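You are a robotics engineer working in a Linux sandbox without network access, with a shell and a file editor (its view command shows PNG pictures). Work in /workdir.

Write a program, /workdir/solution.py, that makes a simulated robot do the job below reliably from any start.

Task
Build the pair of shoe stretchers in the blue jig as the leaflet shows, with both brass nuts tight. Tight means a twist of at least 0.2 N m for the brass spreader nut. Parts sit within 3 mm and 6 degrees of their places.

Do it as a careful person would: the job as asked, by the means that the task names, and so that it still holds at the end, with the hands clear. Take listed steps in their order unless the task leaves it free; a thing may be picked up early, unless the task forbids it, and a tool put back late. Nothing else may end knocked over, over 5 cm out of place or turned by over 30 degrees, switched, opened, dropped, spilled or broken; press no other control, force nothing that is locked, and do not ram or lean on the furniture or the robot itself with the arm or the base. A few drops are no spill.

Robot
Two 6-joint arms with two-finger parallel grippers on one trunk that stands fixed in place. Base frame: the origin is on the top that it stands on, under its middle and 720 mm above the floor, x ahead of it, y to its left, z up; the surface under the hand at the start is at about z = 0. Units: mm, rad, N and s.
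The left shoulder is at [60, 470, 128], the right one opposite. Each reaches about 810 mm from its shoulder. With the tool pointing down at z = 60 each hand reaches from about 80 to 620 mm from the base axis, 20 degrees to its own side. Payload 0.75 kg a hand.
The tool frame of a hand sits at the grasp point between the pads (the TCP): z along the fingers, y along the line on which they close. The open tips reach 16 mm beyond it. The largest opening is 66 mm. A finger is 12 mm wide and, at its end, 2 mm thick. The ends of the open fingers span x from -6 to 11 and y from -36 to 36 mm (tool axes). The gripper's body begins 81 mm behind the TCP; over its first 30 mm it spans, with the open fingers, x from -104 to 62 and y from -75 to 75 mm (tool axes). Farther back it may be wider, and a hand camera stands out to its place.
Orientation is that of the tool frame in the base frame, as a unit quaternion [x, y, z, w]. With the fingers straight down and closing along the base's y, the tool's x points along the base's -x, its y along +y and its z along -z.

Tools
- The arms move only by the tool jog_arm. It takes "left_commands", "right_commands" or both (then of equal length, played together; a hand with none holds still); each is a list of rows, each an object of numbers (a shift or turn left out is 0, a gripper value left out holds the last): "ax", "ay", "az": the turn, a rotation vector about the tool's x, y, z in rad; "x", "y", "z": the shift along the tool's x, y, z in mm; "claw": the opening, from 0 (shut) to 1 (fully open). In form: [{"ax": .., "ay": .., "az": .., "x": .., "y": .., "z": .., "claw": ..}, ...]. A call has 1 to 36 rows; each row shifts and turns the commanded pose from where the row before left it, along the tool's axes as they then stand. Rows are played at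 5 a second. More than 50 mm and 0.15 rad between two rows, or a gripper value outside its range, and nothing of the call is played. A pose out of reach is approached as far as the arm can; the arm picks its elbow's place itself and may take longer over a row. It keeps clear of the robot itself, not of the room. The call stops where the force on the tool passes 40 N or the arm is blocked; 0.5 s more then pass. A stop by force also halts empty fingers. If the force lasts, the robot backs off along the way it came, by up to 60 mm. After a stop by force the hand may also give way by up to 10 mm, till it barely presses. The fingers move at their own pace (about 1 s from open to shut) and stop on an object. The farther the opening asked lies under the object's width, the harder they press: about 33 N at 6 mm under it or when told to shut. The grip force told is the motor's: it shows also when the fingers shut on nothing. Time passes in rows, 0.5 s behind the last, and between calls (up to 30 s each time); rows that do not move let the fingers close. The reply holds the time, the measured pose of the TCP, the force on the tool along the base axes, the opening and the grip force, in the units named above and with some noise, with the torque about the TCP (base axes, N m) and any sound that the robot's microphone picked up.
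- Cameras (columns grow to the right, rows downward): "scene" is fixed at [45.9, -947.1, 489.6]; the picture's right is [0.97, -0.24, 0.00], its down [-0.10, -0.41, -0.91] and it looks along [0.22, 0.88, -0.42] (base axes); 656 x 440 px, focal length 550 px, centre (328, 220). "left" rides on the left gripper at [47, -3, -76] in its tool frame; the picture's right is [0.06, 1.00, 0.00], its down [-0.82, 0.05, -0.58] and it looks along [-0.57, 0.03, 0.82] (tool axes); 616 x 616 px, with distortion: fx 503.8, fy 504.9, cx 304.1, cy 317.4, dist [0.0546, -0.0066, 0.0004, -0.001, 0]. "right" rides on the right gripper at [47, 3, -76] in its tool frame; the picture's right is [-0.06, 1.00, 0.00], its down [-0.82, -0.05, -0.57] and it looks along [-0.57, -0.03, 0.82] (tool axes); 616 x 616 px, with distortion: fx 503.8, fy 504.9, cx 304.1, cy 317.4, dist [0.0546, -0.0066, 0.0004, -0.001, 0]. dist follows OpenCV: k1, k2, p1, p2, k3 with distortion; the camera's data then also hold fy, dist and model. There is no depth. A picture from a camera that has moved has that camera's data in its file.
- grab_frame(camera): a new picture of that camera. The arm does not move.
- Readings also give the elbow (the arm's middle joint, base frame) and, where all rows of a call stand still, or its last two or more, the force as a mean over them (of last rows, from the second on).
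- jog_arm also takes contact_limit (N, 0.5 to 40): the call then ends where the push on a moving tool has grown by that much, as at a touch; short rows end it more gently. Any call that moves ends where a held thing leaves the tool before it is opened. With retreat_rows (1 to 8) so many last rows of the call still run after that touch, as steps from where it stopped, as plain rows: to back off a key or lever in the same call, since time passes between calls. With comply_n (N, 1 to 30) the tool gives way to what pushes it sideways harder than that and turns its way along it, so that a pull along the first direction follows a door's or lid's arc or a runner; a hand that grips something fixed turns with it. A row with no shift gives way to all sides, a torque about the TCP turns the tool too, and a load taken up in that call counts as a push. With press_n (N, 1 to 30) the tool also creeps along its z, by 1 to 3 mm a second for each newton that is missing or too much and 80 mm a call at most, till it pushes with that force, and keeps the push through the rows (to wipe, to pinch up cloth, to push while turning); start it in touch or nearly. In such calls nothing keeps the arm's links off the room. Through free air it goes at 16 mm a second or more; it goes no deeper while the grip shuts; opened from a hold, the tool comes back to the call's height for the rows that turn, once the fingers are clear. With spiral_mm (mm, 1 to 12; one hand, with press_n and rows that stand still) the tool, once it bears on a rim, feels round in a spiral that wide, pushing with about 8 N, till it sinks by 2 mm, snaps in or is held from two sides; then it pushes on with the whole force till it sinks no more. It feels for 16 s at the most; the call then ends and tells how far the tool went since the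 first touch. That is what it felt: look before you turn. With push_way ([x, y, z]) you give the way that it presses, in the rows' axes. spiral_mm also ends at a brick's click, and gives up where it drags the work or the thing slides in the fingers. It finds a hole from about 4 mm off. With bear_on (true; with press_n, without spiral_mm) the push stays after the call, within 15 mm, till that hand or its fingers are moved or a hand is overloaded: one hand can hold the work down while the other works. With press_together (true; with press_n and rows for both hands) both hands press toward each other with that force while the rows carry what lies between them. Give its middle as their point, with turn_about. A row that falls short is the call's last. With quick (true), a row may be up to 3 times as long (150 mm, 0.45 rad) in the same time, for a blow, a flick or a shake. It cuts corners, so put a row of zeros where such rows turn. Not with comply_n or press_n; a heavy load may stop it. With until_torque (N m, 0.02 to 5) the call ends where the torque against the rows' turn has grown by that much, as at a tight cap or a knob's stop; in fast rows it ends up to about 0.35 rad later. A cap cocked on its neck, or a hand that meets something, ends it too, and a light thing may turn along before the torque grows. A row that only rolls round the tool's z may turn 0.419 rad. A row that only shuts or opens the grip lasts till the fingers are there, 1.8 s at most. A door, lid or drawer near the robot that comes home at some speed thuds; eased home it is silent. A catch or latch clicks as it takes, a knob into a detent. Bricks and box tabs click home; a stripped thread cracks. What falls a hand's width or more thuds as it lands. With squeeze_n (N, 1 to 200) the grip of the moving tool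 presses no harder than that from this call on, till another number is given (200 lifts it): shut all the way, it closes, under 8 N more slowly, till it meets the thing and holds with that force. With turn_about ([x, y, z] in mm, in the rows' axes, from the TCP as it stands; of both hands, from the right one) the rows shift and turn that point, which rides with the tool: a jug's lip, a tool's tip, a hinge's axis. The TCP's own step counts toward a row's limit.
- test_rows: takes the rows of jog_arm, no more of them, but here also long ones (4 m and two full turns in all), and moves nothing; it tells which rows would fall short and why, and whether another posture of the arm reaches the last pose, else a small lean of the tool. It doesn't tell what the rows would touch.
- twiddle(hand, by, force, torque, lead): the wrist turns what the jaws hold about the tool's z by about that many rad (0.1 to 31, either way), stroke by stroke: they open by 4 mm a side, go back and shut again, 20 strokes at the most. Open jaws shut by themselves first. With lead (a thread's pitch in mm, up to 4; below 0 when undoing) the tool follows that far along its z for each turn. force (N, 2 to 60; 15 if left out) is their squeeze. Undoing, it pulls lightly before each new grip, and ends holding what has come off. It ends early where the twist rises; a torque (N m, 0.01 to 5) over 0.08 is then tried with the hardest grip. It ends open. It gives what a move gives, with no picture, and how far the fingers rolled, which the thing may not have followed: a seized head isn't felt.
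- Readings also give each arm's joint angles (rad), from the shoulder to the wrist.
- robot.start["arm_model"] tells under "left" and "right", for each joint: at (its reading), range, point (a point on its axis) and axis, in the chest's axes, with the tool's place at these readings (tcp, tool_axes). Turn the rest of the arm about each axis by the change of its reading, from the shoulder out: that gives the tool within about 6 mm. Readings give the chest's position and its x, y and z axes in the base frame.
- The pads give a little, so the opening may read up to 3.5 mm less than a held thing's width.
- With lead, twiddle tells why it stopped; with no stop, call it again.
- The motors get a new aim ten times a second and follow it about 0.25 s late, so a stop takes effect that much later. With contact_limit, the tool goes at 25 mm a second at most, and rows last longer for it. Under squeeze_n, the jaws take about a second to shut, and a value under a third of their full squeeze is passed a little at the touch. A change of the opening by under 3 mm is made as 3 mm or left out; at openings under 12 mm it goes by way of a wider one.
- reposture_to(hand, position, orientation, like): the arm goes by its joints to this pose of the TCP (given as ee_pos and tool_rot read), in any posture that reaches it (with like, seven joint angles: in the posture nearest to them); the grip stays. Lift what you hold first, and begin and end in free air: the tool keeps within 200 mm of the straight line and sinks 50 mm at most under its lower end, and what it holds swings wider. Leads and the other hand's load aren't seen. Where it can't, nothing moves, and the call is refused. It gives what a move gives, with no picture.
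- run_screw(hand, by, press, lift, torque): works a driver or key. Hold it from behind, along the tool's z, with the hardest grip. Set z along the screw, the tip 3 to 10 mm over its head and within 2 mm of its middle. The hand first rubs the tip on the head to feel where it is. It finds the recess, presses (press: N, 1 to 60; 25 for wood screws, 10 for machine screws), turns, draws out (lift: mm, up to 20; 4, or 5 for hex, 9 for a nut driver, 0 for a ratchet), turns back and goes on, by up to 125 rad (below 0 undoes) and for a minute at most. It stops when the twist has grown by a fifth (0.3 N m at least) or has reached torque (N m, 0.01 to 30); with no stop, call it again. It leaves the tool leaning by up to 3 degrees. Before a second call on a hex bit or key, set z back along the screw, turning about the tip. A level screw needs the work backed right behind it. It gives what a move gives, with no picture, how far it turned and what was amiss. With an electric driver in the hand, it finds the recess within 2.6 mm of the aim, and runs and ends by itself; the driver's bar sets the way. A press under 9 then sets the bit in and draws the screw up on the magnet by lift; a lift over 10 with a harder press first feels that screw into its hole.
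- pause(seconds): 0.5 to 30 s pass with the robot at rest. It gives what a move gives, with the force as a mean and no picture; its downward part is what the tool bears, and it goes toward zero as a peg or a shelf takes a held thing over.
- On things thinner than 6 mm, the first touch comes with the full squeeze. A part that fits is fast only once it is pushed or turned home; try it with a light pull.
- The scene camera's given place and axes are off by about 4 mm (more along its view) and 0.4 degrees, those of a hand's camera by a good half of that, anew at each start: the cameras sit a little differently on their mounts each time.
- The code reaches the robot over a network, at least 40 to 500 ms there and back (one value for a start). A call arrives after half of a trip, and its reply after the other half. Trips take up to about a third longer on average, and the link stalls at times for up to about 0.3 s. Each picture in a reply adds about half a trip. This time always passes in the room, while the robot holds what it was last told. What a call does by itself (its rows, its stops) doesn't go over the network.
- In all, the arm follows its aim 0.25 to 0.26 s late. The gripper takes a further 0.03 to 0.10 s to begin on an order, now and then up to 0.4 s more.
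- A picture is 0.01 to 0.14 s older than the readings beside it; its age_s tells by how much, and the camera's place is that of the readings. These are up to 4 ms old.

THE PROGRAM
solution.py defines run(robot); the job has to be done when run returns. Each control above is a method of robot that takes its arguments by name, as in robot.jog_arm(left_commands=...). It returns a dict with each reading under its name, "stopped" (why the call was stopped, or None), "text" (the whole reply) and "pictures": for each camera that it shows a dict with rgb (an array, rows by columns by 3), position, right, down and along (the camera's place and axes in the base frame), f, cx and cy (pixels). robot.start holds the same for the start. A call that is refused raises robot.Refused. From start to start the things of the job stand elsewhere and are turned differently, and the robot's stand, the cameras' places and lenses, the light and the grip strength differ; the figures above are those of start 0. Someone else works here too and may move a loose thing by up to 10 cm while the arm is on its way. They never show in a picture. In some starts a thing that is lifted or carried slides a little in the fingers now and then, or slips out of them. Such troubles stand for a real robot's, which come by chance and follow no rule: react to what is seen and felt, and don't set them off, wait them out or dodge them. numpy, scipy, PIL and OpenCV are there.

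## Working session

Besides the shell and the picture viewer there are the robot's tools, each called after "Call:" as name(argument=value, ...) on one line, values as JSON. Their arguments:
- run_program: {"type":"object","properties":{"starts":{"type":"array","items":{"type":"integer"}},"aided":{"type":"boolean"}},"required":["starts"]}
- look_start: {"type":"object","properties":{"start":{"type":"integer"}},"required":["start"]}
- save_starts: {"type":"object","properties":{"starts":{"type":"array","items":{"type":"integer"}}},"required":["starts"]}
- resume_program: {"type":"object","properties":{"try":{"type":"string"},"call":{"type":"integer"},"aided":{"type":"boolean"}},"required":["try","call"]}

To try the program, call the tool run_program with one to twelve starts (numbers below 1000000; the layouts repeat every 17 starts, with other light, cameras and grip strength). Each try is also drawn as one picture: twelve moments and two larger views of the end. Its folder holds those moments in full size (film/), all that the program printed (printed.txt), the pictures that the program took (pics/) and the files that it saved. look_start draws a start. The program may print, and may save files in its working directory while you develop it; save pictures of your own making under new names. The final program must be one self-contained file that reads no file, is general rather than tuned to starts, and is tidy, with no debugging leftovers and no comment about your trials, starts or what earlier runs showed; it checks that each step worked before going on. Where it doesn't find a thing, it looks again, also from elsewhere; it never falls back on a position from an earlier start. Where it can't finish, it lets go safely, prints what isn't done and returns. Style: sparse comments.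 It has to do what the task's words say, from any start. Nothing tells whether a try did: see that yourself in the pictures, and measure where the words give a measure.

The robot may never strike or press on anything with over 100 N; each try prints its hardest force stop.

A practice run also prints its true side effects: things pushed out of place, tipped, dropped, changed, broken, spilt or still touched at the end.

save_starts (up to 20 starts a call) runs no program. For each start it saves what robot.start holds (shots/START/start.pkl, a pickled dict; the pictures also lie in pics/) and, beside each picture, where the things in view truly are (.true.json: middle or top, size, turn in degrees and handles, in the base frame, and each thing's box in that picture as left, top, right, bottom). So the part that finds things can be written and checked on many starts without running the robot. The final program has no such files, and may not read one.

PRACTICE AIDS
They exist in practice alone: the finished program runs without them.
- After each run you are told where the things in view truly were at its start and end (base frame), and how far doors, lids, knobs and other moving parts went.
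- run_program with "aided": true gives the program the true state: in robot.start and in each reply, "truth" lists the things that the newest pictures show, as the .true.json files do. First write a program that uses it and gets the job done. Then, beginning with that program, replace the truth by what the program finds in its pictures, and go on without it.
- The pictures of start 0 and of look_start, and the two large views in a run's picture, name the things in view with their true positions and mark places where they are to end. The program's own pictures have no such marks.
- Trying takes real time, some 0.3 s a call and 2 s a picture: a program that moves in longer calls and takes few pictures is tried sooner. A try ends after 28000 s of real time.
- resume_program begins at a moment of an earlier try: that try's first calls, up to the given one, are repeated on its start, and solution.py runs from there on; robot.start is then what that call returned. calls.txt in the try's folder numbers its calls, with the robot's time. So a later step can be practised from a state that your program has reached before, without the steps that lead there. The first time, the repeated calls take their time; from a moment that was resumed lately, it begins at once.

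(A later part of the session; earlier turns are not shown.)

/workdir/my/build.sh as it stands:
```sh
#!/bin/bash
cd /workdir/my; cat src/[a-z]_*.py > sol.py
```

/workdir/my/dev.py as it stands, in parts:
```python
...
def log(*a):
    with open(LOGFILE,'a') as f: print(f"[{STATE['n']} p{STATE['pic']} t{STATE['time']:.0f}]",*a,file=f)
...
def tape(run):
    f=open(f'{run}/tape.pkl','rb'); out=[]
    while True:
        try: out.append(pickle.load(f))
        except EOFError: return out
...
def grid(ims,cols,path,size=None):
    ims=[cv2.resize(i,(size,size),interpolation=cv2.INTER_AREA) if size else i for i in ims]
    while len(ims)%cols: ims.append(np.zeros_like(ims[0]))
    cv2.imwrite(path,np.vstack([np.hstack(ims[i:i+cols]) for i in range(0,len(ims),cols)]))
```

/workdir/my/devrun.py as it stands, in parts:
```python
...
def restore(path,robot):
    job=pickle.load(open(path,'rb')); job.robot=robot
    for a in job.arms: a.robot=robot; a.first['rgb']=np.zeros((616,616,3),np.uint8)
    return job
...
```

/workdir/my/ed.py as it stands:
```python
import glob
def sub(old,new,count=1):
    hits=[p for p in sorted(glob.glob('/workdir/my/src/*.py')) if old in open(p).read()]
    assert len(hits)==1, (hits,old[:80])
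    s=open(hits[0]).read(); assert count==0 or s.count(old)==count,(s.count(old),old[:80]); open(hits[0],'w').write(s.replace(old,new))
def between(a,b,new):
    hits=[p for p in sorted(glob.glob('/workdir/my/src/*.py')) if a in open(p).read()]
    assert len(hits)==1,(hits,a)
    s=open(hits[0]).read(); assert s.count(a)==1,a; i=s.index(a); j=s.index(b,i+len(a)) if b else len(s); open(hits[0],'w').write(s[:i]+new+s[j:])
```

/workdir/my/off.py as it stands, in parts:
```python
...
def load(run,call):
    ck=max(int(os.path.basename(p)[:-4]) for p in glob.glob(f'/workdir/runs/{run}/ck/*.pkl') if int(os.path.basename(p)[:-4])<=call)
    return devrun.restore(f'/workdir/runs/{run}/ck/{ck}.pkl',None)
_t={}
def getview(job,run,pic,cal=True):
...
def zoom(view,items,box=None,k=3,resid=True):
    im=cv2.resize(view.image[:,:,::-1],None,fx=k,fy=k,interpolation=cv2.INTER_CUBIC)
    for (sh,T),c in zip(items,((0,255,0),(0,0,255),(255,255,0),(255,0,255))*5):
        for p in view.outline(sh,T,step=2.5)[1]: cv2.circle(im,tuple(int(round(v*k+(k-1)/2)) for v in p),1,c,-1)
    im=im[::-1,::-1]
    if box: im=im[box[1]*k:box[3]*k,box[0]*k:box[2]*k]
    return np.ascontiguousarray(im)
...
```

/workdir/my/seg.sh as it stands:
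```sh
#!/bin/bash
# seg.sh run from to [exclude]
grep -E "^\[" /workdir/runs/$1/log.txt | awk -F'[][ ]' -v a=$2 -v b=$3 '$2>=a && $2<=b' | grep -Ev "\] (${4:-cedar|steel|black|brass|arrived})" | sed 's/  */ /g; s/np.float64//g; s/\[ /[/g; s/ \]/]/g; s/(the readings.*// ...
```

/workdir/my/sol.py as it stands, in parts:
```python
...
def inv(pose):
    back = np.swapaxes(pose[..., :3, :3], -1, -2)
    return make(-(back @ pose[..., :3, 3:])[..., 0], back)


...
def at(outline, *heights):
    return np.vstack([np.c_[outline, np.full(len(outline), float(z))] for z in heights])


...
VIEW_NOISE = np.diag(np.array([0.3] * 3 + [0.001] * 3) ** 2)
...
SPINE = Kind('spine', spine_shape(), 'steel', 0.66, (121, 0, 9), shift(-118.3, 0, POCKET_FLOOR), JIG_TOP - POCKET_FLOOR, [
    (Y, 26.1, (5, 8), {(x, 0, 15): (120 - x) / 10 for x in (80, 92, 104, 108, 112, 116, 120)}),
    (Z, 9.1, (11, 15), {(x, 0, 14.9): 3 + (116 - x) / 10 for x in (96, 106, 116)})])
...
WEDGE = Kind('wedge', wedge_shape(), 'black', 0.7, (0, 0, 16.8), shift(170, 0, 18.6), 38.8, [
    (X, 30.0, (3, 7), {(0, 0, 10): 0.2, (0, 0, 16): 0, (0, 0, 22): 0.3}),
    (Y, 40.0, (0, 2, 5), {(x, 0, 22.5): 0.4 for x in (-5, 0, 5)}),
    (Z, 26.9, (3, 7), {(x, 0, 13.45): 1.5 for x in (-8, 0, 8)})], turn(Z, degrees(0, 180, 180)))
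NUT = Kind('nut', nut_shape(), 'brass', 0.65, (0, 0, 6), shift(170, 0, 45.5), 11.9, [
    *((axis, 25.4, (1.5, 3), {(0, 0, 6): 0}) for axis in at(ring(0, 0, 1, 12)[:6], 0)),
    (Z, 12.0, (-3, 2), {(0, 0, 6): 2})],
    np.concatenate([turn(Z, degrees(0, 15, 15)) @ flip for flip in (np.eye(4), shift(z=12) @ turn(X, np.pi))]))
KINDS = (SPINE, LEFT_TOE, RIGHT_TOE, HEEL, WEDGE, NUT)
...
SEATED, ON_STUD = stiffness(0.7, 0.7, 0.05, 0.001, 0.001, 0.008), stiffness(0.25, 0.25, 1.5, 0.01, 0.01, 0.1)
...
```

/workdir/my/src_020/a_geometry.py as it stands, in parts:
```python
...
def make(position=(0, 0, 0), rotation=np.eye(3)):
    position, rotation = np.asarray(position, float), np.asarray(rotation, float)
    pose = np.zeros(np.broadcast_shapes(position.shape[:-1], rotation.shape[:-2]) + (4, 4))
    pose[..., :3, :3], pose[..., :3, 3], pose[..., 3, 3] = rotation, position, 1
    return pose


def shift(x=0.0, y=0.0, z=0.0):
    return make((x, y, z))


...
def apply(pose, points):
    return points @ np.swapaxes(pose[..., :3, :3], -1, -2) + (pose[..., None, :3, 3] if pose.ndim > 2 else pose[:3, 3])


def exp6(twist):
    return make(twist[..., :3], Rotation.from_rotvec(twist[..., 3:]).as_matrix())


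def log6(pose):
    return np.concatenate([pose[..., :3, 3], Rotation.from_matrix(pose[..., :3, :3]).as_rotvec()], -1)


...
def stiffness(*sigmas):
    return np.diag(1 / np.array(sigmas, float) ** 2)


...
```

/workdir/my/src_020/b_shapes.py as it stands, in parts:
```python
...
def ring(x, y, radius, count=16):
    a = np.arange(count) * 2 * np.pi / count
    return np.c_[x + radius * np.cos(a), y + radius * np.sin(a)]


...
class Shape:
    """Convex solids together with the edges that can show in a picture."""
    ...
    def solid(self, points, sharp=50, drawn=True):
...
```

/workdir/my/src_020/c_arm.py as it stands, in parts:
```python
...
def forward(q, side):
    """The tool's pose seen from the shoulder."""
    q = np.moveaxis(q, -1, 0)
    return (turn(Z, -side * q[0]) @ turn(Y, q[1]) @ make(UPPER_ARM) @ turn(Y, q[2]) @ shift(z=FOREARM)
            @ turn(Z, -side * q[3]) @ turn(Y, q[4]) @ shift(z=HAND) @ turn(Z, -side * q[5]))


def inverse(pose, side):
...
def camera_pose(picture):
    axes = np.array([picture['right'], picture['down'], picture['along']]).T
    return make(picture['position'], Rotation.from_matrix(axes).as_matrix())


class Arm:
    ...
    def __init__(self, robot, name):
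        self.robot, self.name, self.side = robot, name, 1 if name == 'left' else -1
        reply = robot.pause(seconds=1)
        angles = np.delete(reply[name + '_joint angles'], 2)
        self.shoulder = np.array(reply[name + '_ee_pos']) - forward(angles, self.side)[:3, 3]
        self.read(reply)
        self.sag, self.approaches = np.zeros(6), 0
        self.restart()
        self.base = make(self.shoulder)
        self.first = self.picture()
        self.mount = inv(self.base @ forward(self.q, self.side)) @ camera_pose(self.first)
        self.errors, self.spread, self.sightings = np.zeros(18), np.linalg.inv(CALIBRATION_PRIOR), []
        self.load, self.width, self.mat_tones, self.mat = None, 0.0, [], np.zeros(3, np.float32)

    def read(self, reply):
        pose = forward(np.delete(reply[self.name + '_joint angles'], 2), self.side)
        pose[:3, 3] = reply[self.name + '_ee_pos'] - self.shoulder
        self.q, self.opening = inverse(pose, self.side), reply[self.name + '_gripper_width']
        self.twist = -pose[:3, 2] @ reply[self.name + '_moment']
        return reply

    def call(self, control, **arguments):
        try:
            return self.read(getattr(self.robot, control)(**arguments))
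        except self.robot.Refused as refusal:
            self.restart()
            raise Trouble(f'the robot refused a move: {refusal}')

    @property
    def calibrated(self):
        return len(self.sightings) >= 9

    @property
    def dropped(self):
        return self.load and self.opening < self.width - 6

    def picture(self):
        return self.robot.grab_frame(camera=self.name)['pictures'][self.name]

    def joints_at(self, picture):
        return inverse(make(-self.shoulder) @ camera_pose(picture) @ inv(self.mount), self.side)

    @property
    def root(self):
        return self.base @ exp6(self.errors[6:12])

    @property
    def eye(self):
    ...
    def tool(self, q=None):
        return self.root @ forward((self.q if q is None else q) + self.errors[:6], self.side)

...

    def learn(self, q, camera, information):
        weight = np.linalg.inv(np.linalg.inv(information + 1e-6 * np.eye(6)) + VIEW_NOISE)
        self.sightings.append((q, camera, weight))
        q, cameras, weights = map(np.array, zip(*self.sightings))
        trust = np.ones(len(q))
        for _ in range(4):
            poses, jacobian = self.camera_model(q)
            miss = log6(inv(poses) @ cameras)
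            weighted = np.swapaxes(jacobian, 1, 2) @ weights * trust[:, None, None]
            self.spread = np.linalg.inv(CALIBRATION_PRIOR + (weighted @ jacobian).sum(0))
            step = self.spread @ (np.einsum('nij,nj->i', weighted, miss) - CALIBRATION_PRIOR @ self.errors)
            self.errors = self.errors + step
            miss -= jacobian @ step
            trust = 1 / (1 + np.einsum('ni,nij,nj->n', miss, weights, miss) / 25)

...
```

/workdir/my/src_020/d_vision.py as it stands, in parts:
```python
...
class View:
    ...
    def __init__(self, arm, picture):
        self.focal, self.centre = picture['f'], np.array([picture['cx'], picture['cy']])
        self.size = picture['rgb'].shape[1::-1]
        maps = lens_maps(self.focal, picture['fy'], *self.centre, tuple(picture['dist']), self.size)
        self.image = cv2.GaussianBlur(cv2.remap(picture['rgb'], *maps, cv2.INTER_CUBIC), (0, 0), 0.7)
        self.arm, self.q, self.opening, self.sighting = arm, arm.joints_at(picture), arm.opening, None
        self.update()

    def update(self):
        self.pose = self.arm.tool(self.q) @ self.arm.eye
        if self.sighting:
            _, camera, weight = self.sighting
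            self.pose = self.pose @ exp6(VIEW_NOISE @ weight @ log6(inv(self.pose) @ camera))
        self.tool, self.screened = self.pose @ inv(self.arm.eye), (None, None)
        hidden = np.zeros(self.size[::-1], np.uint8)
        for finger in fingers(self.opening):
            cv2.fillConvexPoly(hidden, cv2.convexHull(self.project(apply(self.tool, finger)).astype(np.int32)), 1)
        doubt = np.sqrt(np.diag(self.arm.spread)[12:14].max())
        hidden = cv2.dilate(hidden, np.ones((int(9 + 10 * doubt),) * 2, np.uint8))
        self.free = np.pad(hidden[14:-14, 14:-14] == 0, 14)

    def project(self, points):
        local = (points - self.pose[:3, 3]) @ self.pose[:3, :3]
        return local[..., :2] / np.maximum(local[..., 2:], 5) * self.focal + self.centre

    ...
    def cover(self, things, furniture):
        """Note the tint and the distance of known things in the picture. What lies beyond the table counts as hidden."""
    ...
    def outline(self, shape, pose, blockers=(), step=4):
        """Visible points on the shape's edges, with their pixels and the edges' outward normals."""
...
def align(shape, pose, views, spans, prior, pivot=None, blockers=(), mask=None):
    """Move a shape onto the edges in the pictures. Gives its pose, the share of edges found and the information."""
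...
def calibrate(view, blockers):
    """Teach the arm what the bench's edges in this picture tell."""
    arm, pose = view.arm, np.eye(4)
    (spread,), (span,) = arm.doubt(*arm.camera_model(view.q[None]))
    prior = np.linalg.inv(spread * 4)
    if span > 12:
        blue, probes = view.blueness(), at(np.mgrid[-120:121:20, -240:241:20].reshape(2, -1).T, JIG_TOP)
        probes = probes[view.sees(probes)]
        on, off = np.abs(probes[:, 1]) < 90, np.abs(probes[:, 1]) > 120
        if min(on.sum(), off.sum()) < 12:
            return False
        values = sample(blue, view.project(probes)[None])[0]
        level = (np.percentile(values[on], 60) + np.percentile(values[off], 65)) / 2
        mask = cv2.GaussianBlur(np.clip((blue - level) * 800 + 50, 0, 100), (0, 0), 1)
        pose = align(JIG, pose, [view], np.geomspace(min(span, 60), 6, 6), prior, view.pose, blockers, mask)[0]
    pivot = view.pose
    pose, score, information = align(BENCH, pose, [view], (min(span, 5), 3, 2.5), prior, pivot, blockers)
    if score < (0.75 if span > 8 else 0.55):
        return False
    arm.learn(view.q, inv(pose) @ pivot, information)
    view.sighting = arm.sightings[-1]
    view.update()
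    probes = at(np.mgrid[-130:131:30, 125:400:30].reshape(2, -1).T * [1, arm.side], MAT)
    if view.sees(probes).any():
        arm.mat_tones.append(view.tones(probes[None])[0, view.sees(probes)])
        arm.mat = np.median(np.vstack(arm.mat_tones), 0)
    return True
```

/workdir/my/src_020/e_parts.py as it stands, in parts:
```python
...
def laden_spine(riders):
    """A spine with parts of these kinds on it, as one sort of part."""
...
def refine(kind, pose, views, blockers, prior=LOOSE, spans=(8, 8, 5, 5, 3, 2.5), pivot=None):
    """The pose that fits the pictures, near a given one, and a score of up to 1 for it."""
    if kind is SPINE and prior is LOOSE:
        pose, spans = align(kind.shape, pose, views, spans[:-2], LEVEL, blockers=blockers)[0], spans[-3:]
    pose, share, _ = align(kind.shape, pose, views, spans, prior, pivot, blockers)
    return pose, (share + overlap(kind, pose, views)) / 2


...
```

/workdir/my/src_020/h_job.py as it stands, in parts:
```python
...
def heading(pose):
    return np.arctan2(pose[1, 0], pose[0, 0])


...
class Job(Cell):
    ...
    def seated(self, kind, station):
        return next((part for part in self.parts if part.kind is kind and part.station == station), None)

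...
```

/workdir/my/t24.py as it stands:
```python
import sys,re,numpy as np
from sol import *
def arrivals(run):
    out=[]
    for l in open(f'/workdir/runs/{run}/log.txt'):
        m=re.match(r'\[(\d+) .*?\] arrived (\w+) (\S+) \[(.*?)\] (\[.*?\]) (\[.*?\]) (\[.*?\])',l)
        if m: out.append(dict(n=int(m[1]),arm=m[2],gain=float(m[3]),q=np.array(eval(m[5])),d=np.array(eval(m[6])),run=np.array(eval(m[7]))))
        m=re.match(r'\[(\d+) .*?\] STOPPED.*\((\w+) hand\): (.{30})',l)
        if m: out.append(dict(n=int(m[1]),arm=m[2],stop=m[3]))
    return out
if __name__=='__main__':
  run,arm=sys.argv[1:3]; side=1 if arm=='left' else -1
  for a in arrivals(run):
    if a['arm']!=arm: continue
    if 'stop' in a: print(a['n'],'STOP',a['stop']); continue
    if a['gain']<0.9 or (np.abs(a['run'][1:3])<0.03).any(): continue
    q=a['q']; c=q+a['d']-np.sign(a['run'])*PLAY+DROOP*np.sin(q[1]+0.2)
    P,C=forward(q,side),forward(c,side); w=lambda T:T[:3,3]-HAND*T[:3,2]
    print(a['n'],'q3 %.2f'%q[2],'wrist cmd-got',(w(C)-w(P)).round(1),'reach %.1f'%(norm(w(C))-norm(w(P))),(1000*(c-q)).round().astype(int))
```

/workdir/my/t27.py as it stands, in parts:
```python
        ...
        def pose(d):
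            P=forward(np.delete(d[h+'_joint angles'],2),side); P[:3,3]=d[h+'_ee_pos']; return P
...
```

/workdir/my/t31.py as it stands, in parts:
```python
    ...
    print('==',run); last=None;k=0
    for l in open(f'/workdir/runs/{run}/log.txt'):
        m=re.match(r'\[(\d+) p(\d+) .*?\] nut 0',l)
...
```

```bash
cd /workdir/my; cat > e6.py <<'E'
from ed import *
# mount from all pictures
sub('''        self.base = make(self.shoulder)
        self.first = self.picture()
        self.mount = inv(self.base @ forward(self.q, self.side)) @ camera_pose(self.first)
''','''        self.base, self.mounts = make(self.shoulder), []
        self.first = self.picture()
''')
between('''    def picture(self):
        return self.robot''','''    @property
    def root''','''    def picture(self):
        picture = self.robot.grab_frame(camera=self.name)['pictures'][self.name]
        self.mounts.append(log6(inv(make(self.shoulder) @ forward(self.q, self.side)) @ camera_pose(picture)))
        self.mount = exp6(np.median(self.mounts, 0))
        return picture

    def joints_at(self, told):
        """The joint readings that go with a camera pose as the robot tells it."""
        return inverse(make(-self.shoulder) @ told @ inv(self.mount), self.side)

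''')
sub('''    def learn(self, q, camera, information):''','''    def learn(self, told, camera, information):''')
sub('''        self.sightings.append((q, camera, weight))
        q, cameras, weights = map(np.array, zip(*self.sightings))
        trust = np.ones(len(q))''','''        self.sightings.append((told, camera, weight))
        told, cameras, weights = map(np.array, zip(*self.sightings))
        q, trust = self.joints_at(told), np.ones(len(told))''')
sub('''        self.arm, self.q, self.opening, self.sighting = arm, arm.joints_at(picture), arm.opening, None''',
'''        self.arm, self.told, self.opening, self.sighting = arm, camera_pose(picture), arm.opening, None''')
sub('''    def update(self):
        self.pose''','''    def update(self):
        self.q = self.arm.joints_at(self.told)
        self.pose''')
sub('arm.learn(view.q, inv(pose)','arm.learn(view.told, inv(pose)')
E
python3 e6.py; ./build.sh
python3 - <<'E'
s=open('/workdir/my/off.py').read()
s=s.replace("""    return devrun.restore(f'/workdir/runs/{run}/ck/{ck}.pkl',None)
_t={}""","""    job=devrun.restore(f'/workdir/runs/{run}/ck/{ck}.pkl',None)
    return modern(job,run,ck)
_t={}
def modern(job,run,ck):
    if hasattr(job.arms[0],'mounts'): return job
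    t=_t.get(run) or tape(f'/workdir/runs/{run}'); _t[run]=t
    for arm in job.arms:
        arm.sightings=[(make(arm.shoulder)@forward(q,arm.side)@arm.mount,c,w) for q,c,w in arm.sightings]
        keep=arm.q,arm.opening,arm.twist; arm.mounts=[]
        for n,k,d in t[:ck]:
            if not d.get('pictures'): last=d
            elif arm.name in d['pictures']:
                arm.read(last); arm.mounts.append(log6(inv(make(arm.shoulder)@forward(arm.q,arm.side))@camera_pose(d['pictures'][arm.name])))
        arm.q,arm.opening,arm.twist=keep; arm.mount=exp6(np.median(arm.mounts,0))
        told,c,w=arm.sightings.pop(); arm.learn(told,c,np.linalg.inv(np.linalg.inv(w)-VIEW_NOISE))
        if arm.load: arm.load.taken=arm.load.pose
    return job""")
open('/workdir/my/off.py','w').write(s)
E
cat > t32.py <<'E'
import sys,re,time
from off import *
np.set_printoptions(precision=2,suppress=True,linewidth=200)
STUD=Shape().solid(np.vstack([at(ring(170,0,3),30,55.9),at(ring(170,0,2),57.4)])); STUD.tint='steel'
TOP=np.array([170,0,57.])
ims=[]
for run in sys.argv[1:]:
    print('==',run); cur=None; seen=set(); nn=0
    for l in open(f'/workdir/runs/{run}/log.txt'):
        m=re.match(r'\[(\d+) p(\d+) .*?\] -- (.*) (-?1)$',l)
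        if m:
            if cur!=(m[3],int(m[4])): nn=0; k=0
            cur=(m[3],int(m[4]))
        m=re.match(r'\[(\d+) p(\d+) .*?\] (nut 0|miss|SET)',l)
        if not m or cur[0] not in('wedge','nut'): continue
        call,pic=int(m[1]),int(m[2]); st=cur[1]
        if m[3]=='nut 0': 
            nn+=1
            if nn>2: continue
        k+=1
        if m[3]=='miss' and k>4: continue
        job=load(run,call); v=getview(job,run,pic); arm=v.arm
        sp=job.seated(SPINE,st)
        kinds=[k_ for k_ in KINDS[1:-1] if job.seated(k_,st) or k_ is WEDGE and m[3]=='SET']
        kind=laden_spine(tuple(kinds))
        held=[(arm.load.shape,v.tool@arm.load.pose)] if arm.load and m[3]=='miss' else []
        if cur[0]=='nut' and m[3]!='miss': held=[(NUT.shape,shift(z=5.6)@sp.pose@NUT.seat)]
        bl=[(p.shape,p.pose) for p in job.parts if p.station!=st]+held
        v.cover(bl,job.furniture); P,sc=refine(kind,sp.pose,[v],bl,SEATED,(6,4,3))
        out=[]
        if cur[0]=='nut' and m[3]!='miss':
            Q,s=refine(NUT,shift(z=5.6-0.875*max(nn-1,0))@P@NUT.seat,[v],bl[:-1],stiffness(1.5,1.5,0.01,.005,.005,.1),(8,5,3,2.5)); out=['NUT',round(s,2),Q[:2,3]]
        else:
            b2=bl+[(k_.shape,P@k_.seat) for k_ in kinds]
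            Q,s,I=align(STUD,P,[v],(5,3,2.5),stiffness(.7,.7,.01,.001,.001,.001),make(apply(P,TOP)),b2); out=['stud',round(s,2),apply(Q,TOP)[:2],len(v.outline(STUD,Q,b2)[0]),1/np.sqrt(np.linalg.eigvalsh(I[:2,:2])+1e-3)]
            c=v.project(apply(Q,TOP-[0,0,4])); c=(616-c).astype(int)
            class B:
                pass
            vv=B(); vv.image=v.image; vv.outline=lambda sh,T,step: v.outline(sh,T,b2,step=5)
            if 40<c.min() and c.max()<576:
                im=zoom(vv,[(STUD,Q)],(c[0]-35,c[1]-35,c[0]+35,c[1]+35),k=3); cv2.putText(im,f'{run[-2:]} {pic}',(2,12),0,.45,(255,255,0)); ims.append(im)
        print(cur,m[3],pic,'yaw %d'%(57.3*heading(v.tool)),round(sc,2),apply(P,TOP)[:2],*out)
grid(ims[:48],8,'o.png')
E
python3 t32.py 020_start5 020_start13 020_start3 2>&1 | cut -c1-170
```

```text
== 020_start5
('wedge', 1) miss 116 yaw 89 0.73 [52.74 55.24] stud 0.72 [52.69 55.23] 15 [0.44 0.15]
('wedge', 1) miss 117 yaw 89 0.73 [52.83 55.19] stud 0.0 [52.83 55.19] 0 [31.62 31.62]
('wedge', 1) miss 118 yaw 89 0.73 [52.79 55.76] stud 0.0 [52.79 55.76] 0 [31.62 31.62]
('wedge', 1) SET 119 yaw 90 0.81 [52.8  55.85] stud 0.83 [52.58 55.66] 29 [0.17 0.09]
('wedge', -1) miss 133 yaw -90 0.7 [ 51.99 -55.63] stud 0.75 [ 51.98 -55.81] 26 [0.2 0.1]
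('wedge', -1) miss 134 yaw -89 0.66 [ 51.99 -55.29] stud 0.0 [ 51.99 -55.29] 3 [31.62 31.62]
('wedge', -1) SET 135 yaw -89 0.71 [ 51.98 -55.21] stud 0.71 [ 51.88 -55.64] 29 [0.18 0.09]
('nut', 1) miss 143 yaw 90 0.8 [52.75 55.7 ] stud 0.0 [52.75 55.7 ] 6 [31.62 31.62]
('nut', 1) miss 144 yaw 90 0.79 [52.78 55.62] stud 0.0 [52.78 55.62] 0 [31.62 31.62]
('nut', 1) SET 145 yaw 89 0.79 [52.84 55.43] NUT 0.65 [52.57 54.34]
('nut', 1) nut 0 146 yaw -73 0.81 [53.07 55.1 ] NUT 0.32 [52.86 54.87]
('nut', 1) nut 0 147 yaw -73 0.82 [52.82 55.78] NUT 0.33 [52.43 55.68]
('nut', -1) miss 159 yaw -14 0.74 [ 51.65 -55.53] stud 0.96 [ 51.97 -55.9 ] 14 [0.18 0.12]
('nut', -1) miss 160 yaw -14 0.74 [ 51.55 -55.54] stud 0.0 [ 51.55 -55.54] 0 [31.62 31.62]
('nut', -1) miss 161 yaw -14 0.74 [ 51.59 -55.37] stud 0.0 [ 51.59 -55.37] 6 [31.62 31.62]
('nut', -1) miss 162 yaw -14 0.74 [ 51.62 -55.45] stud 0.0 [ 51.62 -55.45] 0 [31.62 31.62]
== 020_start13
('wedge', 1) miss 113 yaw 90 0.78 [52.66 55.54] stud 0.75 [52.44 55.69] 14 [0.29 0.14]
('wedge', 1) miss 114 yaw 89 0.79 [52.68 55.87] stud 0.0 [52.68 55.87] 0 [31.62 31.62]
('wedge', 1) SET 115 yaw 89 0.8 [52.62 55.84] stud 0.77 [52.5  55.65] 28 [0.14 0.09]
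('wedge', -1) miss 121 yaw -89 0.95 [ 52.88 -55.  ] stud 0.0 [ 52.88 -55.  ] 0 [31.62 31.62]
('wedge', -1) miss 122 yaw -89 0.91 [ 52.75 -54.65] stud 0.0 [ 52.75 -54.65] 0 [31.62 31.62]
('wedge', -1) miss 123 yaw -89 0.91 [ 52.78 -54.67] stud 0.0 [ 52.78 -54.67] 0 [31.62 31.62]
('wedge', -1) miss 124 yaw -89 0.9 [ 52.8  -54.76] stud 0.0 [ 52.8  -54.76] 0 [31.62 31.62]
('wedge', -1) SET 147 yaw 90 0.79 [ 52.81 -55.54] stud 0.77 [ 52.5  -55.73] 26 [0.15 0.09]
('nut', 1) miss 150 yaw -90 0.79 [52.8  55.79] stud 0.86 [52.48 55.37] 22 [0.16 0.09]
('nut', 1) miss 151 yaw -90 0.83 [52.74 55.86] stud 0.0 [52.74 55.86] 0 [31.62 31.62]
('nut', 1) miss 152 yaw -91 0.82 [52.76 55.87] stud 0.0 [52.76 55.87] 0 [31.62 31.62]
('nut', 1) miss 153 yaw -91 0.82 [52.79 55.86] stud 0.0 [52.79 55.86] 0 [31.62 31.62]
('nut', 1) SET 154 yaw -91 0.8 [52.85 55.98] NUT 0.68 [52.53 55.9 ]
('nut', 1) nut 0 155 yaw -76 0.82 [52.87 56.06] NUT 0.48 [52.48 56.21]
('nut', 1) nut 0 159 yaw -77 0.81 [52.83 56.06] NUT 0.59 [52.48 56.33]
('nut', -1) miss 172 yaw -91 0.76 [ 52.83 -55.75] stud 0.0 [ 52.83 -55.75] 6 [31.62 31.62]
('nut', -1) miss 173 yaw -90 0.8 [ 52.81 -55.74] stud 0.0 [ 52.81 -55.74] 0 [31.62 31.62]
('nut', -1) SET 174 yaw -90 0.72 [ 52.7  -56.34] NUT 0.41 [ 52.39 -55.56]
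('nut', -1) nut 0 175 yaw 27 0.74 [ 52.63 -55.77] NUT 0.33 [ 51.92 -55.74]
('nut', -1) nut 0 176 yaw 27 0.74 [ 52.63 -55.79] NUT 0.33 [ 51.88 -55.71]
== 020_start3
('wedge', 1) miss 113 yaw 91 0.75 [52.89 55.45] stud 0.0 [52.89 55.45] 10 [31.62 31.62]
('wedge', 1) miss 114 yaw 90 0.72 [52.98 55.49] stud 0.0 [52.98 55.49] 0 [31.62 31.62]
('wedge', 1) SET 115 yaw 91 0.75 [52.58 55.65] stud 0.75 [52.47 55.38] 30 [0.15 0.09]
('wedge', -1) miss 118 yaw -89 0.82 [ 51.58 -54.86] stud 0.0 [ 51.58 -54.86] 0 [31.62 31.62]
('wedge', -1) miss 119 yaw -90 0.78 [ 51.5  -54.53] stud 0.0 [ 51.5  -54.53] 0 [31.62 31.62]
('wedge', -1) miss 120 yaw -89 0.75 [ 51.46 -54.49] stud 0.0 [ 51.46 -54.49] 0 [31.62 31.62]
('wedge', -1) miss 121 yaw -90 0.75 [ 51.5  -54.53] stud 0.0 [ 51.5  -54.53] 0 [31.62 31.62]
('wedge', -1) SET 124 yaw -90 0.77 [ 52.27 -54.37] stud 0.56 [ 52.25 -54.54] 23 [0.16 0.15]
('nut', 1) miss 127 yaw -88 0.73 [52.54 54.98] stud 0.69 [52.51 54.94] 28 [0.14 0.1 ]
('nut', 1) miss 128 yaw -89 0.75 [52.72 55.33] stud 0.0 [52.72 55.33] 0 [31.62 31.62]
('nut', 1) miss 129 yaw -89 0.75 [52.76 55.41] stud 0.0 [52.76 55.41] 0 [31.62 31.62]
('nut', 1) miss 130 yaw -89 0.76 [52.71 55.36] stud 0.0 [52.71 55.36] 0 [31.62 31.62]
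('nut', 1) SET 131 yaw -89 0.75 [52.67 54.99] NUT 0.34 [52.38 55.39]
('nut', 1) nut 0 132 yaw -74 0.75 [52.72 55.17] NUT 0.38 [52.36 55.42]
('nut', 1) nut 0 133 yaw -74 0.75 [52.48 55.59] NUT 0.35 [52.29 56.03]
('nut', -1) miss 147 yaw -89 0.68 [ 52.29 -54.78] stud 0.0 [ 52.29 -54.78] 11 [31.62 31.62]
('nut', -1) miss 148 yaw -89 0.72 [ 52.28 -54.16] stud 0.0 [ 52.28 -54.16] 0 [31.62 31.62]
('nut', -1) SET 149 yaw -89 0.7 [ 52.28 -55.07] NUT 0.51 [ 52.26 -54.42]
('nut', -1) nut 0 150 yaw 26 0.77 [ 52.28 -54.18] NUT 0.3 [ 52.22 -54.6 ]
('nut', -1) nut 0 151 yaw 25 0.78 [ 52.62 -55.2 ] NUT 0.31 [ 52.43 -55.72]
```

View /workdir/my/o.png

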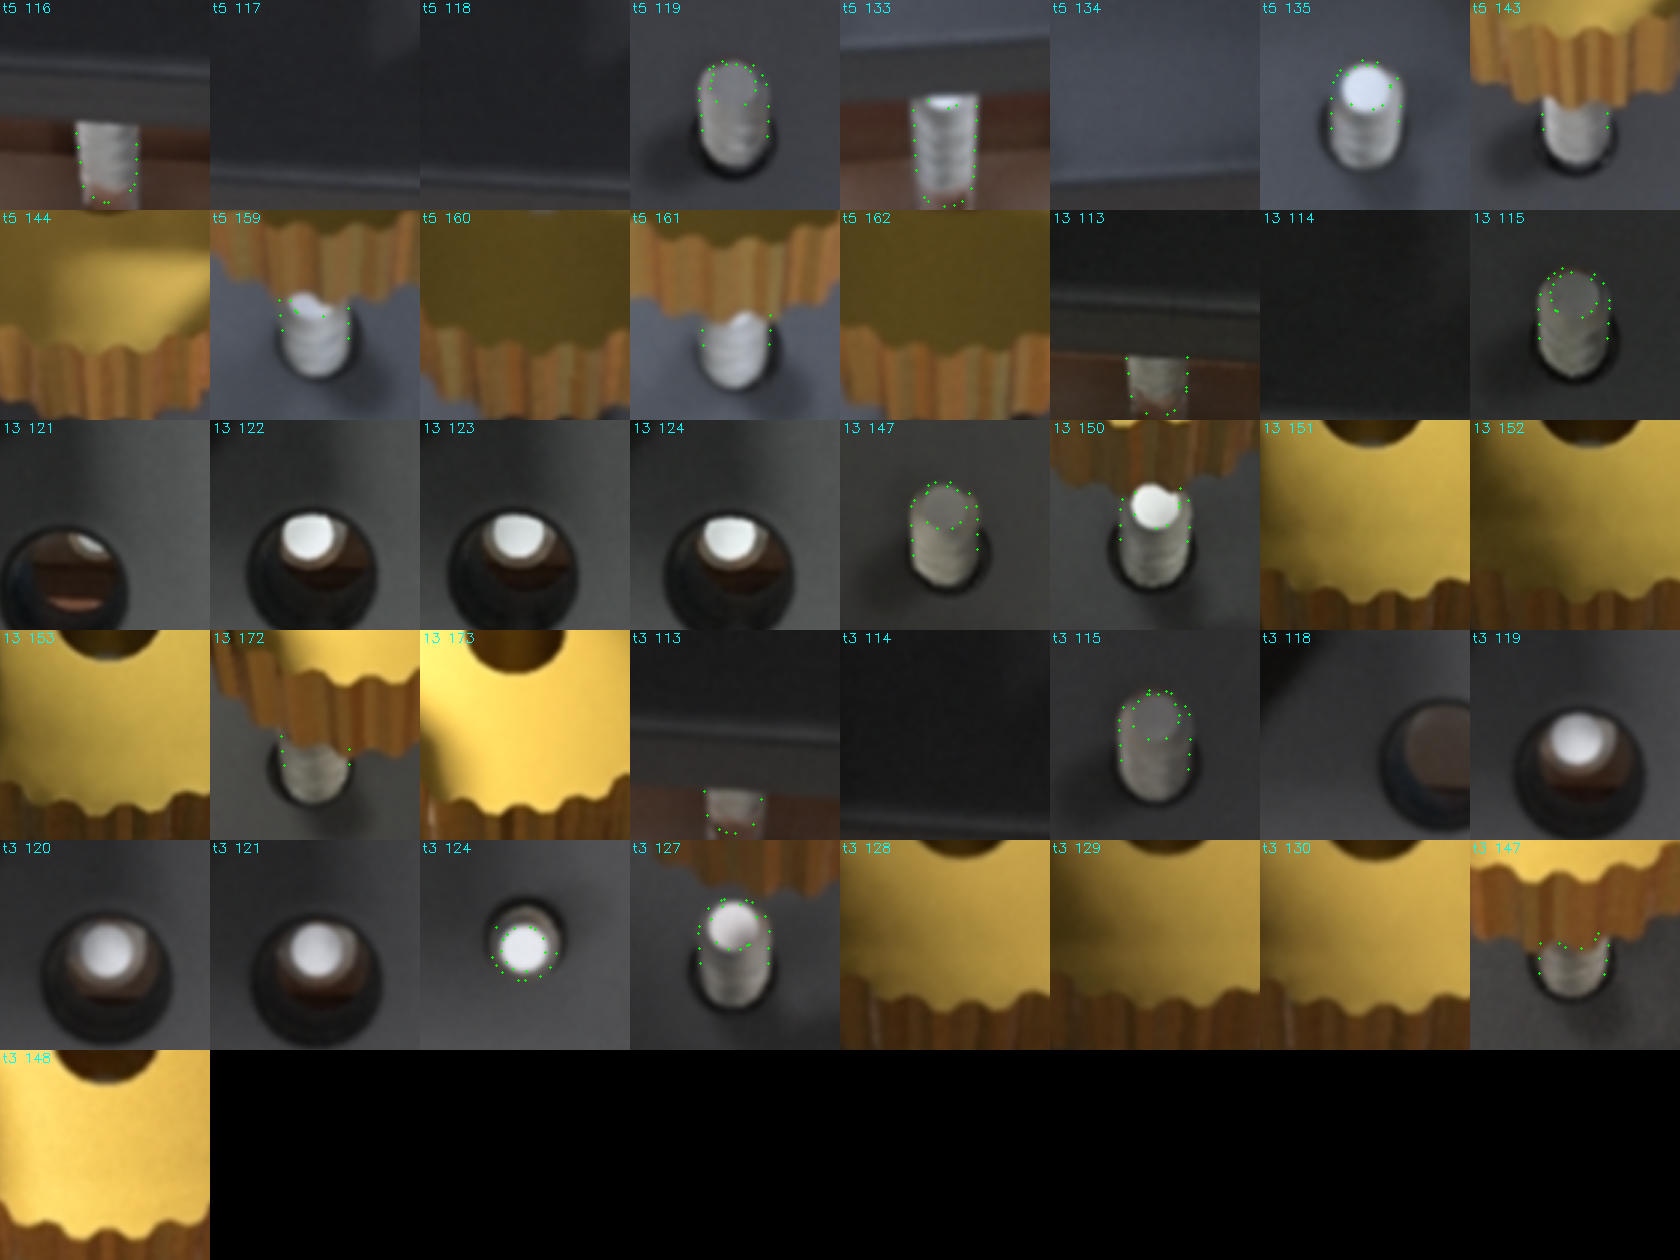

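```bash
cd /workdir/my; W=210 ./seg.sh 020_start4 245 412 "cedar|steel|black|brass|review|spine|load|settle" | tail -75
```

```text
[343 p104 t644] arrived right 0 [0.1 -0.3 1.9] [0.6976, 0.2159, 1.9819, 0.075, 0.9502, -0.9775] [-0.0113, 0.0067, 0.0294, 0.0025, -0.0273, -0.0079] [0.0, 0.0193, 0.012, 0.0025, -0.0312, -0.0033]
[343 p104 t644] put [0.11 -0.34 0.88]
[344 p104 t645] arrived right 0 [0. 0. 0.] [0.6967, 0.2158, 1.9821, 0.0771, 0.95, -0.9764] [-0.0058, -0.0078, 0.017, -0.0039, -0.0181, 0.0009] [0.0, 0.0, 0.0, 0.0, 0.0, 0.0]
[346 p104 t648] arrived right 1.0 [1.6 -0.9 1.1] [0.6886, 0.1259, 1.8926, 0.066, 1.1255, -0.9693] [-0.0071, -0.016, 0.0099, -0.0046, -0.0171, 0.0107] [-0.0045, -0.0882, -0.0876, -0.0088, 0.1755, 0.0127]
[348 p105 t649] rests 0.97 ((0.19306902574613052), (0.004940158573543417))
[348 p105 t649] -- right toe half -1
[348 p105 t649] plan right toe half 2.3 134 [(0, 1, 777), (1, 1, 777)]
[349 p105 t652] arrived right 1.0 [-1.6 0.4 0.6] [0.6211, 0.0097, 2.0324, 0.2478, 0.9658, -1.0906] [-0.0145, -0.0091, 0.0242, 0.0056, -0.0177, -0.0172] [-0.0773, -0.113, 0.1344, 0.1858, -0.1584, -0.1451]
[350 p106 t652] confirm right toe half 0.97 0.1 0.1 0
[351 p106 t654] arrived right 1.0 [-0.4 0.5 -0.9] [0.6149, 0.0502, 2.0517, 0.2683, 0.9227, -1.1271] [-0.0136, 0.0057, 0.0312, 0.0013, -0.0289, -0.0196] [0.0, 0.0278, 0.03, 0.012, -0.0558, -0.0195]
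[352 p106 t656] arrived right 0.9 [0.4 -0.4 -0.3] [0.6153, 0.0734, 2.0906, 0.2761, 0.8461, -1.1557] [-0.0144, 0.007, 0.0275, 0.0034, -0.0221, -0.0153] [-0.0099, 0.0327, 0.0282, 0.007, -0.0585, -0.0299]
[353 p106 t659] arrived right 0 [0.1 -1.9 0.5] [0.6099, 0.132, 2.132, 0.3111, 0.7543, -1.2002] [-0.0089, 0.0111, 0.0219, -0.0005, -0.0208, -0.009] [0.0, 0.0621, 0.0392, 0.0296, -0.0966, -0.0421]
[353 p106 t659] at grip [[0.22 -2.03 0.54]]
[354 p106 t660] gripped 31.2 32.8
[355 p106 t662] arrived right 1.0 [2.1 -1.5 -0.3] [0.6095, 0.0833, 2.0937, 0.2807, 0.8349, -1.1611] [-0.0085, -0.0167, 0.009, -0.0021, -0.0158, -0.0025] [0.0, -0.0544, -0.0332, -0.0261, 0.0836, 0.037]
[356 p107 t662] -- right toe half -1
[356 p107 t662] plan right toe half 1.5 2 [(0, 1, 0), (1, 1, 0)]
[357 p107 t666] arrived right 1.0 [5.8 2. 3.5] [0.7497, 0.9556, 0.4675, 0.1778, 1.909, -2.3867] [0.0001, -0.0529, 0.1144, -0.0048, -0.0655, -0.0174] [0.1389, 0.8246, -1.52, -0.1065, 1.0194, -1.2364]
[358 p108 t666] miss [5.31 2.6 25.6 5.31 2.53 25.78] slack [-0.13 0.23 0.18]
[359 p108 t668] arrived right 0.9 [5.3 4.7 14.2] [0.7555, 0.895, 0.617, 0.1689, 1.7861, -2.4126] [-0.01, -0.0657, 0.0925, -0.003, -0.0482, -0.0115] [-0.0099, -0.0072, 0.0777, -0.0106, -0.0704, -0.0205]
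[360 p108 t670] arrived right 0.45 [5.5 4.7 12.7] [0.7529, 0.9044, 0.6054, 0.1758, 1.7943, -2.4061] [-0.0075, -0.067, 0.1041, -0.0083, -0.0539, -0.0128] [-0.0099, -0.0072, 0.0738, -0.0106, -0.0655, -0.0205]
[361 p108 t672] arrived right 0.3 [5. 3.7 11.1] [0.7545, 0.8951, 0.6278, 0.169, 1.7811, -2.403] [-0.0079, -0.0573, 0.0817, -0.0038, -0.043, -0.0162] [-0.0099, -0.0072, 0.0738, -0.0106, -0.0655, -0.0205]
[362 p108 t674] arrived right 0.2571428571428572 [4.3 3.7 9.7] [0.7542, 0.9093, 0.6068, 0.173, 1.7999, -2.41] [-0.0074, -0.0689, 0.1027, -0.0073, -0.0595, -0.0103] [-0.0099, -0.0072, 0.0738, -0.0106, -0.0655, -
[363 p108 t677] arrived right 0.2571428571428572 [4.9 4.1 9.5] [0.7546, 0.9086, 0.608, 0.1711, 1.7952, -2.3995] [-0.0074, -0.0692, 0.1015, -0.006, -0.0573, -0.02] [-0.0099, -0.0072, 0.0738, -0.0106, -0.0655, -0
[364 p109 t677] miss [4.69 5.32 9.17 4.7 5.01 9.97] slack [-0.02 0.31 -0.03]
[365 p109 t679] arrived right 0.2571428571428572 [4.9 3.6 11.1] [0.755, 0.9033, 0.6133, 0.168, 1.7925, -2.4074] [-0.0075, -0.0649, 0.0973, -0.0035, -0.0564, -0.016] [-0.0099, -0.007, 0.0735, -0.0106, -0.0654, -
[366 p109 t681] arrived right 0.2571428571428572 [4.4 5.3 12.1] [0.7551, 0.9057, 0.6059, 0.1759, 1.7946, -2.4098] [-0.0075, -0.067, 0.1047, -0.0108, -0.0584, -0.0139] [-0.0099, -0.007, 0.0735, -0.0106, -0.0654,
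[367 p109 t683] arrived right 0.2571428571428572 [3.3 3.8 10.7] [0.7555, 0.9011, 0.6198, 0.173, 1.7922, -2.4103] [-0.0078, -0.0625, 0.0908, -0.0094, -0.0561, -0.0132] [-0.0099, -0.007, 0.0735, -0.0106, -0.0654,
[368 p109 t686] arrived right 0.2571428571428572 [3.4 4.6 10.2] [0.7578, 0.8999, 0.6229, 0.1691, 1.7861, -2.4094] [-0.0101, -0.0605, 0.0877, -0.0062, -0.05, -0.0137] [-0.0099, -0.007, 0.0735, -0.0106, -0.0654, 
[369 p109 t688] arrived right 0.2571428571428572 [5.5 4.7 12.2] [0.7564, 0.9058, 0.604, 0.166, 1.7941, -2.4069] [-0.0093, -0.0653, 0.1066, -0.0028, -0.0578, -0.0161] [-0.0099, -0.007, 0.0735, -0.0106, -0.0654, 
[370 p110 t688] miss [5.56 5.72 11.09 5.55 5.61 12.25] slack [-0.02 0.19 -0.]
[371 p110 t690] arrived right 0.2571428571428572 [3.6 5. 11.3] [0.7571, 0.8991, 0.6206, 0.171, 1.7863, -2.407] [-0.0101, -0.0565, 0.0855, -0.0076, -0.0463, -0.0178] [-0.0099, -0.0074, 0.0743, -0.0107, -0.0658, 
[372 p110 t692] arrived right 0.2571428571428572 [4.7 3.1 8.4] [0.755, 0.9014, 0.6255, 0.1657, 1.7843, -2.4135] [-0.0083, -0.0568, 0.0806, -0.0028, -0.0431, -0.0121] [-0.0099, -0.0074, 0.0743, -0.0107, -0.0658,
[373 p110 t695] arrived right 0.2571428571428572 [2.4 3.1 8.3] [0.7555, 0.9019, 0.6267, 0.1729, 1.7915, -2.4125] [-0.0086, -0.056, 0.0794, -0.0091, -0.0486, -0.0123] [-0.0099, -0.0074, 0.0743, -0.0107, -0.0658,
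[374 p110 t697] arrived right 0.2571428571428572 [3. 4.3 8.2] [0.7576, 0.906, 0.6184, 0.1693, 1.7914, -2.4106] [-0.0107, -0.0587, 0.0877, -0.0064, -0.0487, -0.0136] [-0.0099, -0.0074, 0.0743, -0.0107, -0.0658, 
[375 p110 t699] arrived right 0.2571428571428572 [4.1 3.7 9.8] [0.756, 0.9098, 0.6056, 0.168, 1.8006, -2.4101] [-0.0096, -0.0622, 0.1005, -0.005, -0.058, -0.014] [-0.0099, -0.0074, 0.0743, -0.0107, -0.0658, -0.
[376 p111 t699] miss [4.01 4.67 9.72 4.01 4.66 10.11] slack [-0.03 0.25 0.01]
[377 p111 t701] arrived right 0 [2.8 4.5 8.] [0.7618, 0.9023, 0.6617, 0.1589, 1.7511, -2.4236] [-0.0017, -0.0643, 0.0961, -0.0067, -0.0601, -0.0086] [0.0038, -0.009, 0.0518, -0.0111, -0.0491, -0.0081]
[377 p111 t701] down [2.82 4.52 27.48]
[377 p111 t701] BLOCKED
[378 p111 t703] arrived right 1.0 [3.8 6.7 13.3] [0.7648, 0.9295, 0.4794, 0.1612, 1.891, -2.394] [-0.0047, -0.0601, 0.1342, 0.0016, -0.0818, -0.009] [0.0, 0.0085, -0.1263, 0.0046, 0.1161, 0.0207]
[378 p111 t703] -- right toe half -1
[378 p111 t703] plan right toe half 1.7 2 [(0, 1, 0), (1, 1, 0)]
[379 p111 t704] arrived right 1.0 [1.8 7.2 15.7] [0.7657, 0.9227, 0.4852, 0.1681, 1.8931, -2.3948] [-0.0056, -0.0948, 0.1486, -0.0044, -0.0871, -0.0118] [0.0, -0.0012, 0.0022, 0.0, -0.0009, 0.0]
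[380 p112 t704] miss [1.52 7.7 37.14 1.5 7.88 38.14] slack [0.13 -0.02 0.02]
[381 p112 t707] arrived right 0.9 [4.1 5.3 16.2] [0.7614, 0.8994, 0.6013, 0.1591, 1.7982, -2.4185] [-0.0111, -0.0721, 0.1075, -0.0057, -0.0626, -0.0135] [-0.0099, -0.0073, 0.075, -0.0105, -0.0703, -0.0197]
[382 p112 t709] arrived right 0.45 [5.4 4.5 15.1] [0.7594, 0.9031, 0.5978, 0.1571, 1.799, -2.4134] [-0.0106, -0.0713, 0.111, -0.0043, -0.0633, -0.015] [-0.0099, -0.0073, 0.0741, -0.0105, -0.0658, -0.0197]
[383 p112 t711] arrived right 0.3 [5.7 4.2 15.2] [0.7593, 0.8983, 0.6061, 0.1551, 1.7925, -2.4155] [-0.0104, -0.0658, 0.1027, -0.0017, -0.0569, -0.0134] [-0.0099, -0.0073, 0.0741, -0.0105, -0.0658, -0.0197]
[384 p112 t713] arrived right 0.2571428571428572 [5.8 4.9 22.3] [0.7571, 0.8995, 0.5805, 0.1641, 1.812, -2.4095] [-0.0081, -0.0652, 0.1283, -0.0097, -0.0763, -0.0191] [-0.0099, -0.0073, 0.0741, -0.0105, -0.0658
[384 p112 t713] TROUBLE the right arm is held up by something
[387 p112 t716] arrived right 0 [3.7 3.6 14.3] [0.7581, 0.9537, 0.4268, 0.1656, 1.8988, -2.4039] [-0.0011, -0.0709, 0.1554, -0.0015, -0.0877, -0.0059] [0.0, 0.0, 0.0, 0.0, 0.0, 0.0]
[387 p112 t716] TROUBLE the right arm cannot go that way
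[389 p112 t718] -- right toe half -1
[389 p112 t718] plan right toe half 2.4 2 [(0, 1, 0), (1, 1, 0)]
[390 p112 t720] arrived right 1.0 [3.3 7.1 14.3] [0.7653, 1.0009, 0.3393, 0.1686, 1.981, -2.3803] [-0.0005, -0.0909, 0.2092, -0.0099, -0.1141, -0.0151] [0.0028, 0.078, -0.0246, -0.0023, -0.0206, 0.0101]
[391 p113 t720] miss [2.4 7.02 36.16 2.39 7.2 36.52] slack [0.01 0.01 0.07]
[392 p113 t722] arrived right 0.9 [5.3 4.9 17.9] [0.7606, 0.9036, 0.5877, 0.155, 1.8037, -2.4229] [-0.0073, -0.0711, 0.1116, -0.0034, -0.0637, -0.0157] [-0.0099, -0.0077, 0.0828, -0.0105, -0.0768, -0.0198]
[392 p113 t722] TROUBLE the right arm is held up by something
[395 p113 t725] arrived right 0 [2.8 2.8 14.1] [0.7617, 0.9459, 0.4574, 0.1552, 1.8818, -2.4189] [-0.0013, -0.0615, 0.1359, -0.0003, -0.0824, -0.0047] [0.0, 0.0, 0.0, 0.0, 0.0, 0.0]
[395 p113 t725] TROUBLE the right arm cannot go that way
[398 p113 t728] arrived right 0 [1.3 1.4 14.6] [0.7638, 0.9992, 0.3004, 0.1574, 1.9708, -2.4111] [-0.0013, -0.0713, 0.1589, -0.0022, -0.0913, -0.0075] [0.0, 0.0, 0.0, 0.0, 0.0, 0.0]
[398 p113 t728] TROUBLE the right arm cannot go that way
[400 p113 t730] -- right toe half -1
[400 p113 t730] plan right toe half 2.4 2 [(0, 1, 0), (1, 1, 0)]
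[401 p113 t732] arrived right 1.0 [2.7 4.9 6.6] [0.7642, 0.9891, 0.3905, 0.1657, 1.9585, -2.3846] [-0.0079, -0.1027, 0.1769, -0.0032, -0.0924, -0.0121] [-0.0013, -0.0302, 0.0991, 0.0043, -0.0123, 0.0176]
[402 p114 t732] miss [1.82 6.34 28.97 1.81 6.48 28.79] slack [-0.02 0.08 0.11]
[403 p114 t734] arrived right 0.9 [3.8 6. 18.8] [0.763, 0.8896, 0.6106, 0.1552, 1.7957, -2.4282] [-0.0093, -0.0731, 0.1186, -0.0055, -0.0715, -0.0124] [-0.0099, -0.0201, 0.1118, -0.0106, -0.0918, -0.0189]
[403 p114 t734] TROUBLE the right arm is held up by something
[406 p114 t737] arrived right 0 [3.2 3. 13.9] [0.7637, 0.9286, 0.4872, 0.1551, 1.8692, -2.4258] [-0.001, -0.0616, 0.135, -0.0002, -0.0823, -0.0039] [0.0, 0.0, 0.0, 0.0, 0.0, 0.0]
[406 p114 t737] TROUBLE the right arm cannot go that way
[409 p114 t740] arrived right 0 [2.8 2.4 9.8] [0.7655, 0.9927, 0.327, 0.1567, 1.9535, -2.4111] [-0.0008, -0.0776, 0.1545, -0.0014, -0.0824, -0.0117] [0.0, 0.0, 0.0, 0.0, 0.0, 0.0]
[409 p114 t740] short True ['right hand out of reach, approached as far as the arm can: row 1 (row 1: the arm is stretched; short by 5.0 mm and 0.0 rad)']
[409 p114 t740] TROUBLE the right arm does not reach that far
[409 p114 t740] END too many troubles
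[409 p114 t740] cpu 68.803965636
```

```bash
cd /workdir/my; for a in left right; do python3 t24.py 020_start4 $a | awk 'NR%3==0' | head -24; done
```

```text
10 q3 0.65 wrist cmd-got [-0.5 -3.4 -5. ] reach -0.8 [ 6  3 12 -2 -5 -4]
16 q3 1.09 wrist cmd-got [ 0.  -3.  -3.8] reach 0.7 [ 4 10 -5 -3 -2  9]
25 q3 1.90 wrist cmd-got [ 0.7 -3.1 -2. ] reach 0.1 [ 8  8  0 -6 -3  9]
78 q3 1.05 wrist cmd-got [ 3.9  1.  -4.1] reach -1.6 [-8  0 13  7 -7 -5]
88 q3 0.75 wrist cmd-got [-0.4  0.8 -4.4] reach -2.8 [  0 -10  33   0 -22  -9]
98 q3 1.94 wrist cmd-got [ 0.2 -2.  -0.9] reach -0.3 [  7   2   1 -13   1  12]
109 q3 1.95 wrist cmd-got [ 1.1  0.8 -1.3] reach 0.0 [-3  4  0 -9 -3  4]
131 q3 1.25 wrist cmd-got [-0.9  1.8 -1.7] reach -2.6 [  0  -7  17   2 -15  -3]
163 q3 0.83 wrist cmd-got [0.  1.2 0.3] reach -1.0 [-1 -6 11  4 -5 -2]
203 q3 0.55 wrist cmd-got [ 0.5 -1.1 -3.8] reach 0.0 [ 1  7  0  0  4 -1]
225 q3 1.94 wrist cmd-got [ 3.6 -4.2 -0.6] reach 3.3 [  6  18 -14  -4  11  -1]
28 q3 0.74 wrist cmd-got [ 3.5 -0.4 -2.8] reach -1.0 [ -7  -2  13   8 -10  -5]
34 q3 1.60 wrist cmd-got [2.8 0.5 1.6] reach 1.5 [-7  2 -8 12  5 -7]
43 q3 1.04 wrist cmd-got [ 1.7 -1.8  0.2] reach -1.0 [-4 -5  8  7 -5 -2]
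49 q3 1.88 wrist cmd-got [4.8 3.6 1.9] reach 5.7 [  2  19 -25  -9   7  -4]
55 q3 1.71 wrist cmd-got [3.9 4.7 5.5] reach 6.8 [ 13  12 -33 -17  16   5]
61 q3 1.49 wrist cmd-got [ 5.3 -1.3 -0.1] reach -0.7 [-14  -3   4  11  -2 -16]
67 q3 1.09 wrist cmd-got [ 3.2  1.7 -0.2] reach 2.9 [  3  14 -22 -11   1  10]
73 q3 1.92 wrist cmd-got [ 0.4  3.9 -2.3] reach -0.0 [11  8  0 -7 -4  6]
172 q3 1.55 wrist cmd-got [ 1.5 -0.1 -0.6] reach 0.3 [-3  3 -2  2  4 -8]
191 q3 1.08 wrist cmd-got [ 0.7 -2.4  1.8] reach -1.7 [ -2 -11  13  13   1  -8]
232 q3 1.60 wrist cmd-got [-2.8 -2.2  0.3] reach -2.9 [ -4 -10  15 -14  -5   4]
253 q3 1.78 wrist cmd-got [ 0.9 -2.   0.3] reach -0.8 [-5 -3  4 -3  3  3]
268 STOP the force on the tool changed 
295 q3 0.51 wrist cmd-got [ 4.3 -4.7 -8.4] reach -2.3 [-11  -9  46  -8 -27  -8]
318 q3 2.03 wrist cmd-got [ 0.8 -1.4 -3.9] reach -1.8 [ -5   6   8   0 -13  -1]
340 q3 1.98 wrist cmd-got [-1.4 -3.5 -4.2] reach -4.6 [ -5  -2  19  -2 -15   3]
355 q3 2.09 wrist cmd-got [-1.  -4.1 -4.4] reach -4.4 [ -8   0  18   1 -17  -7]
```

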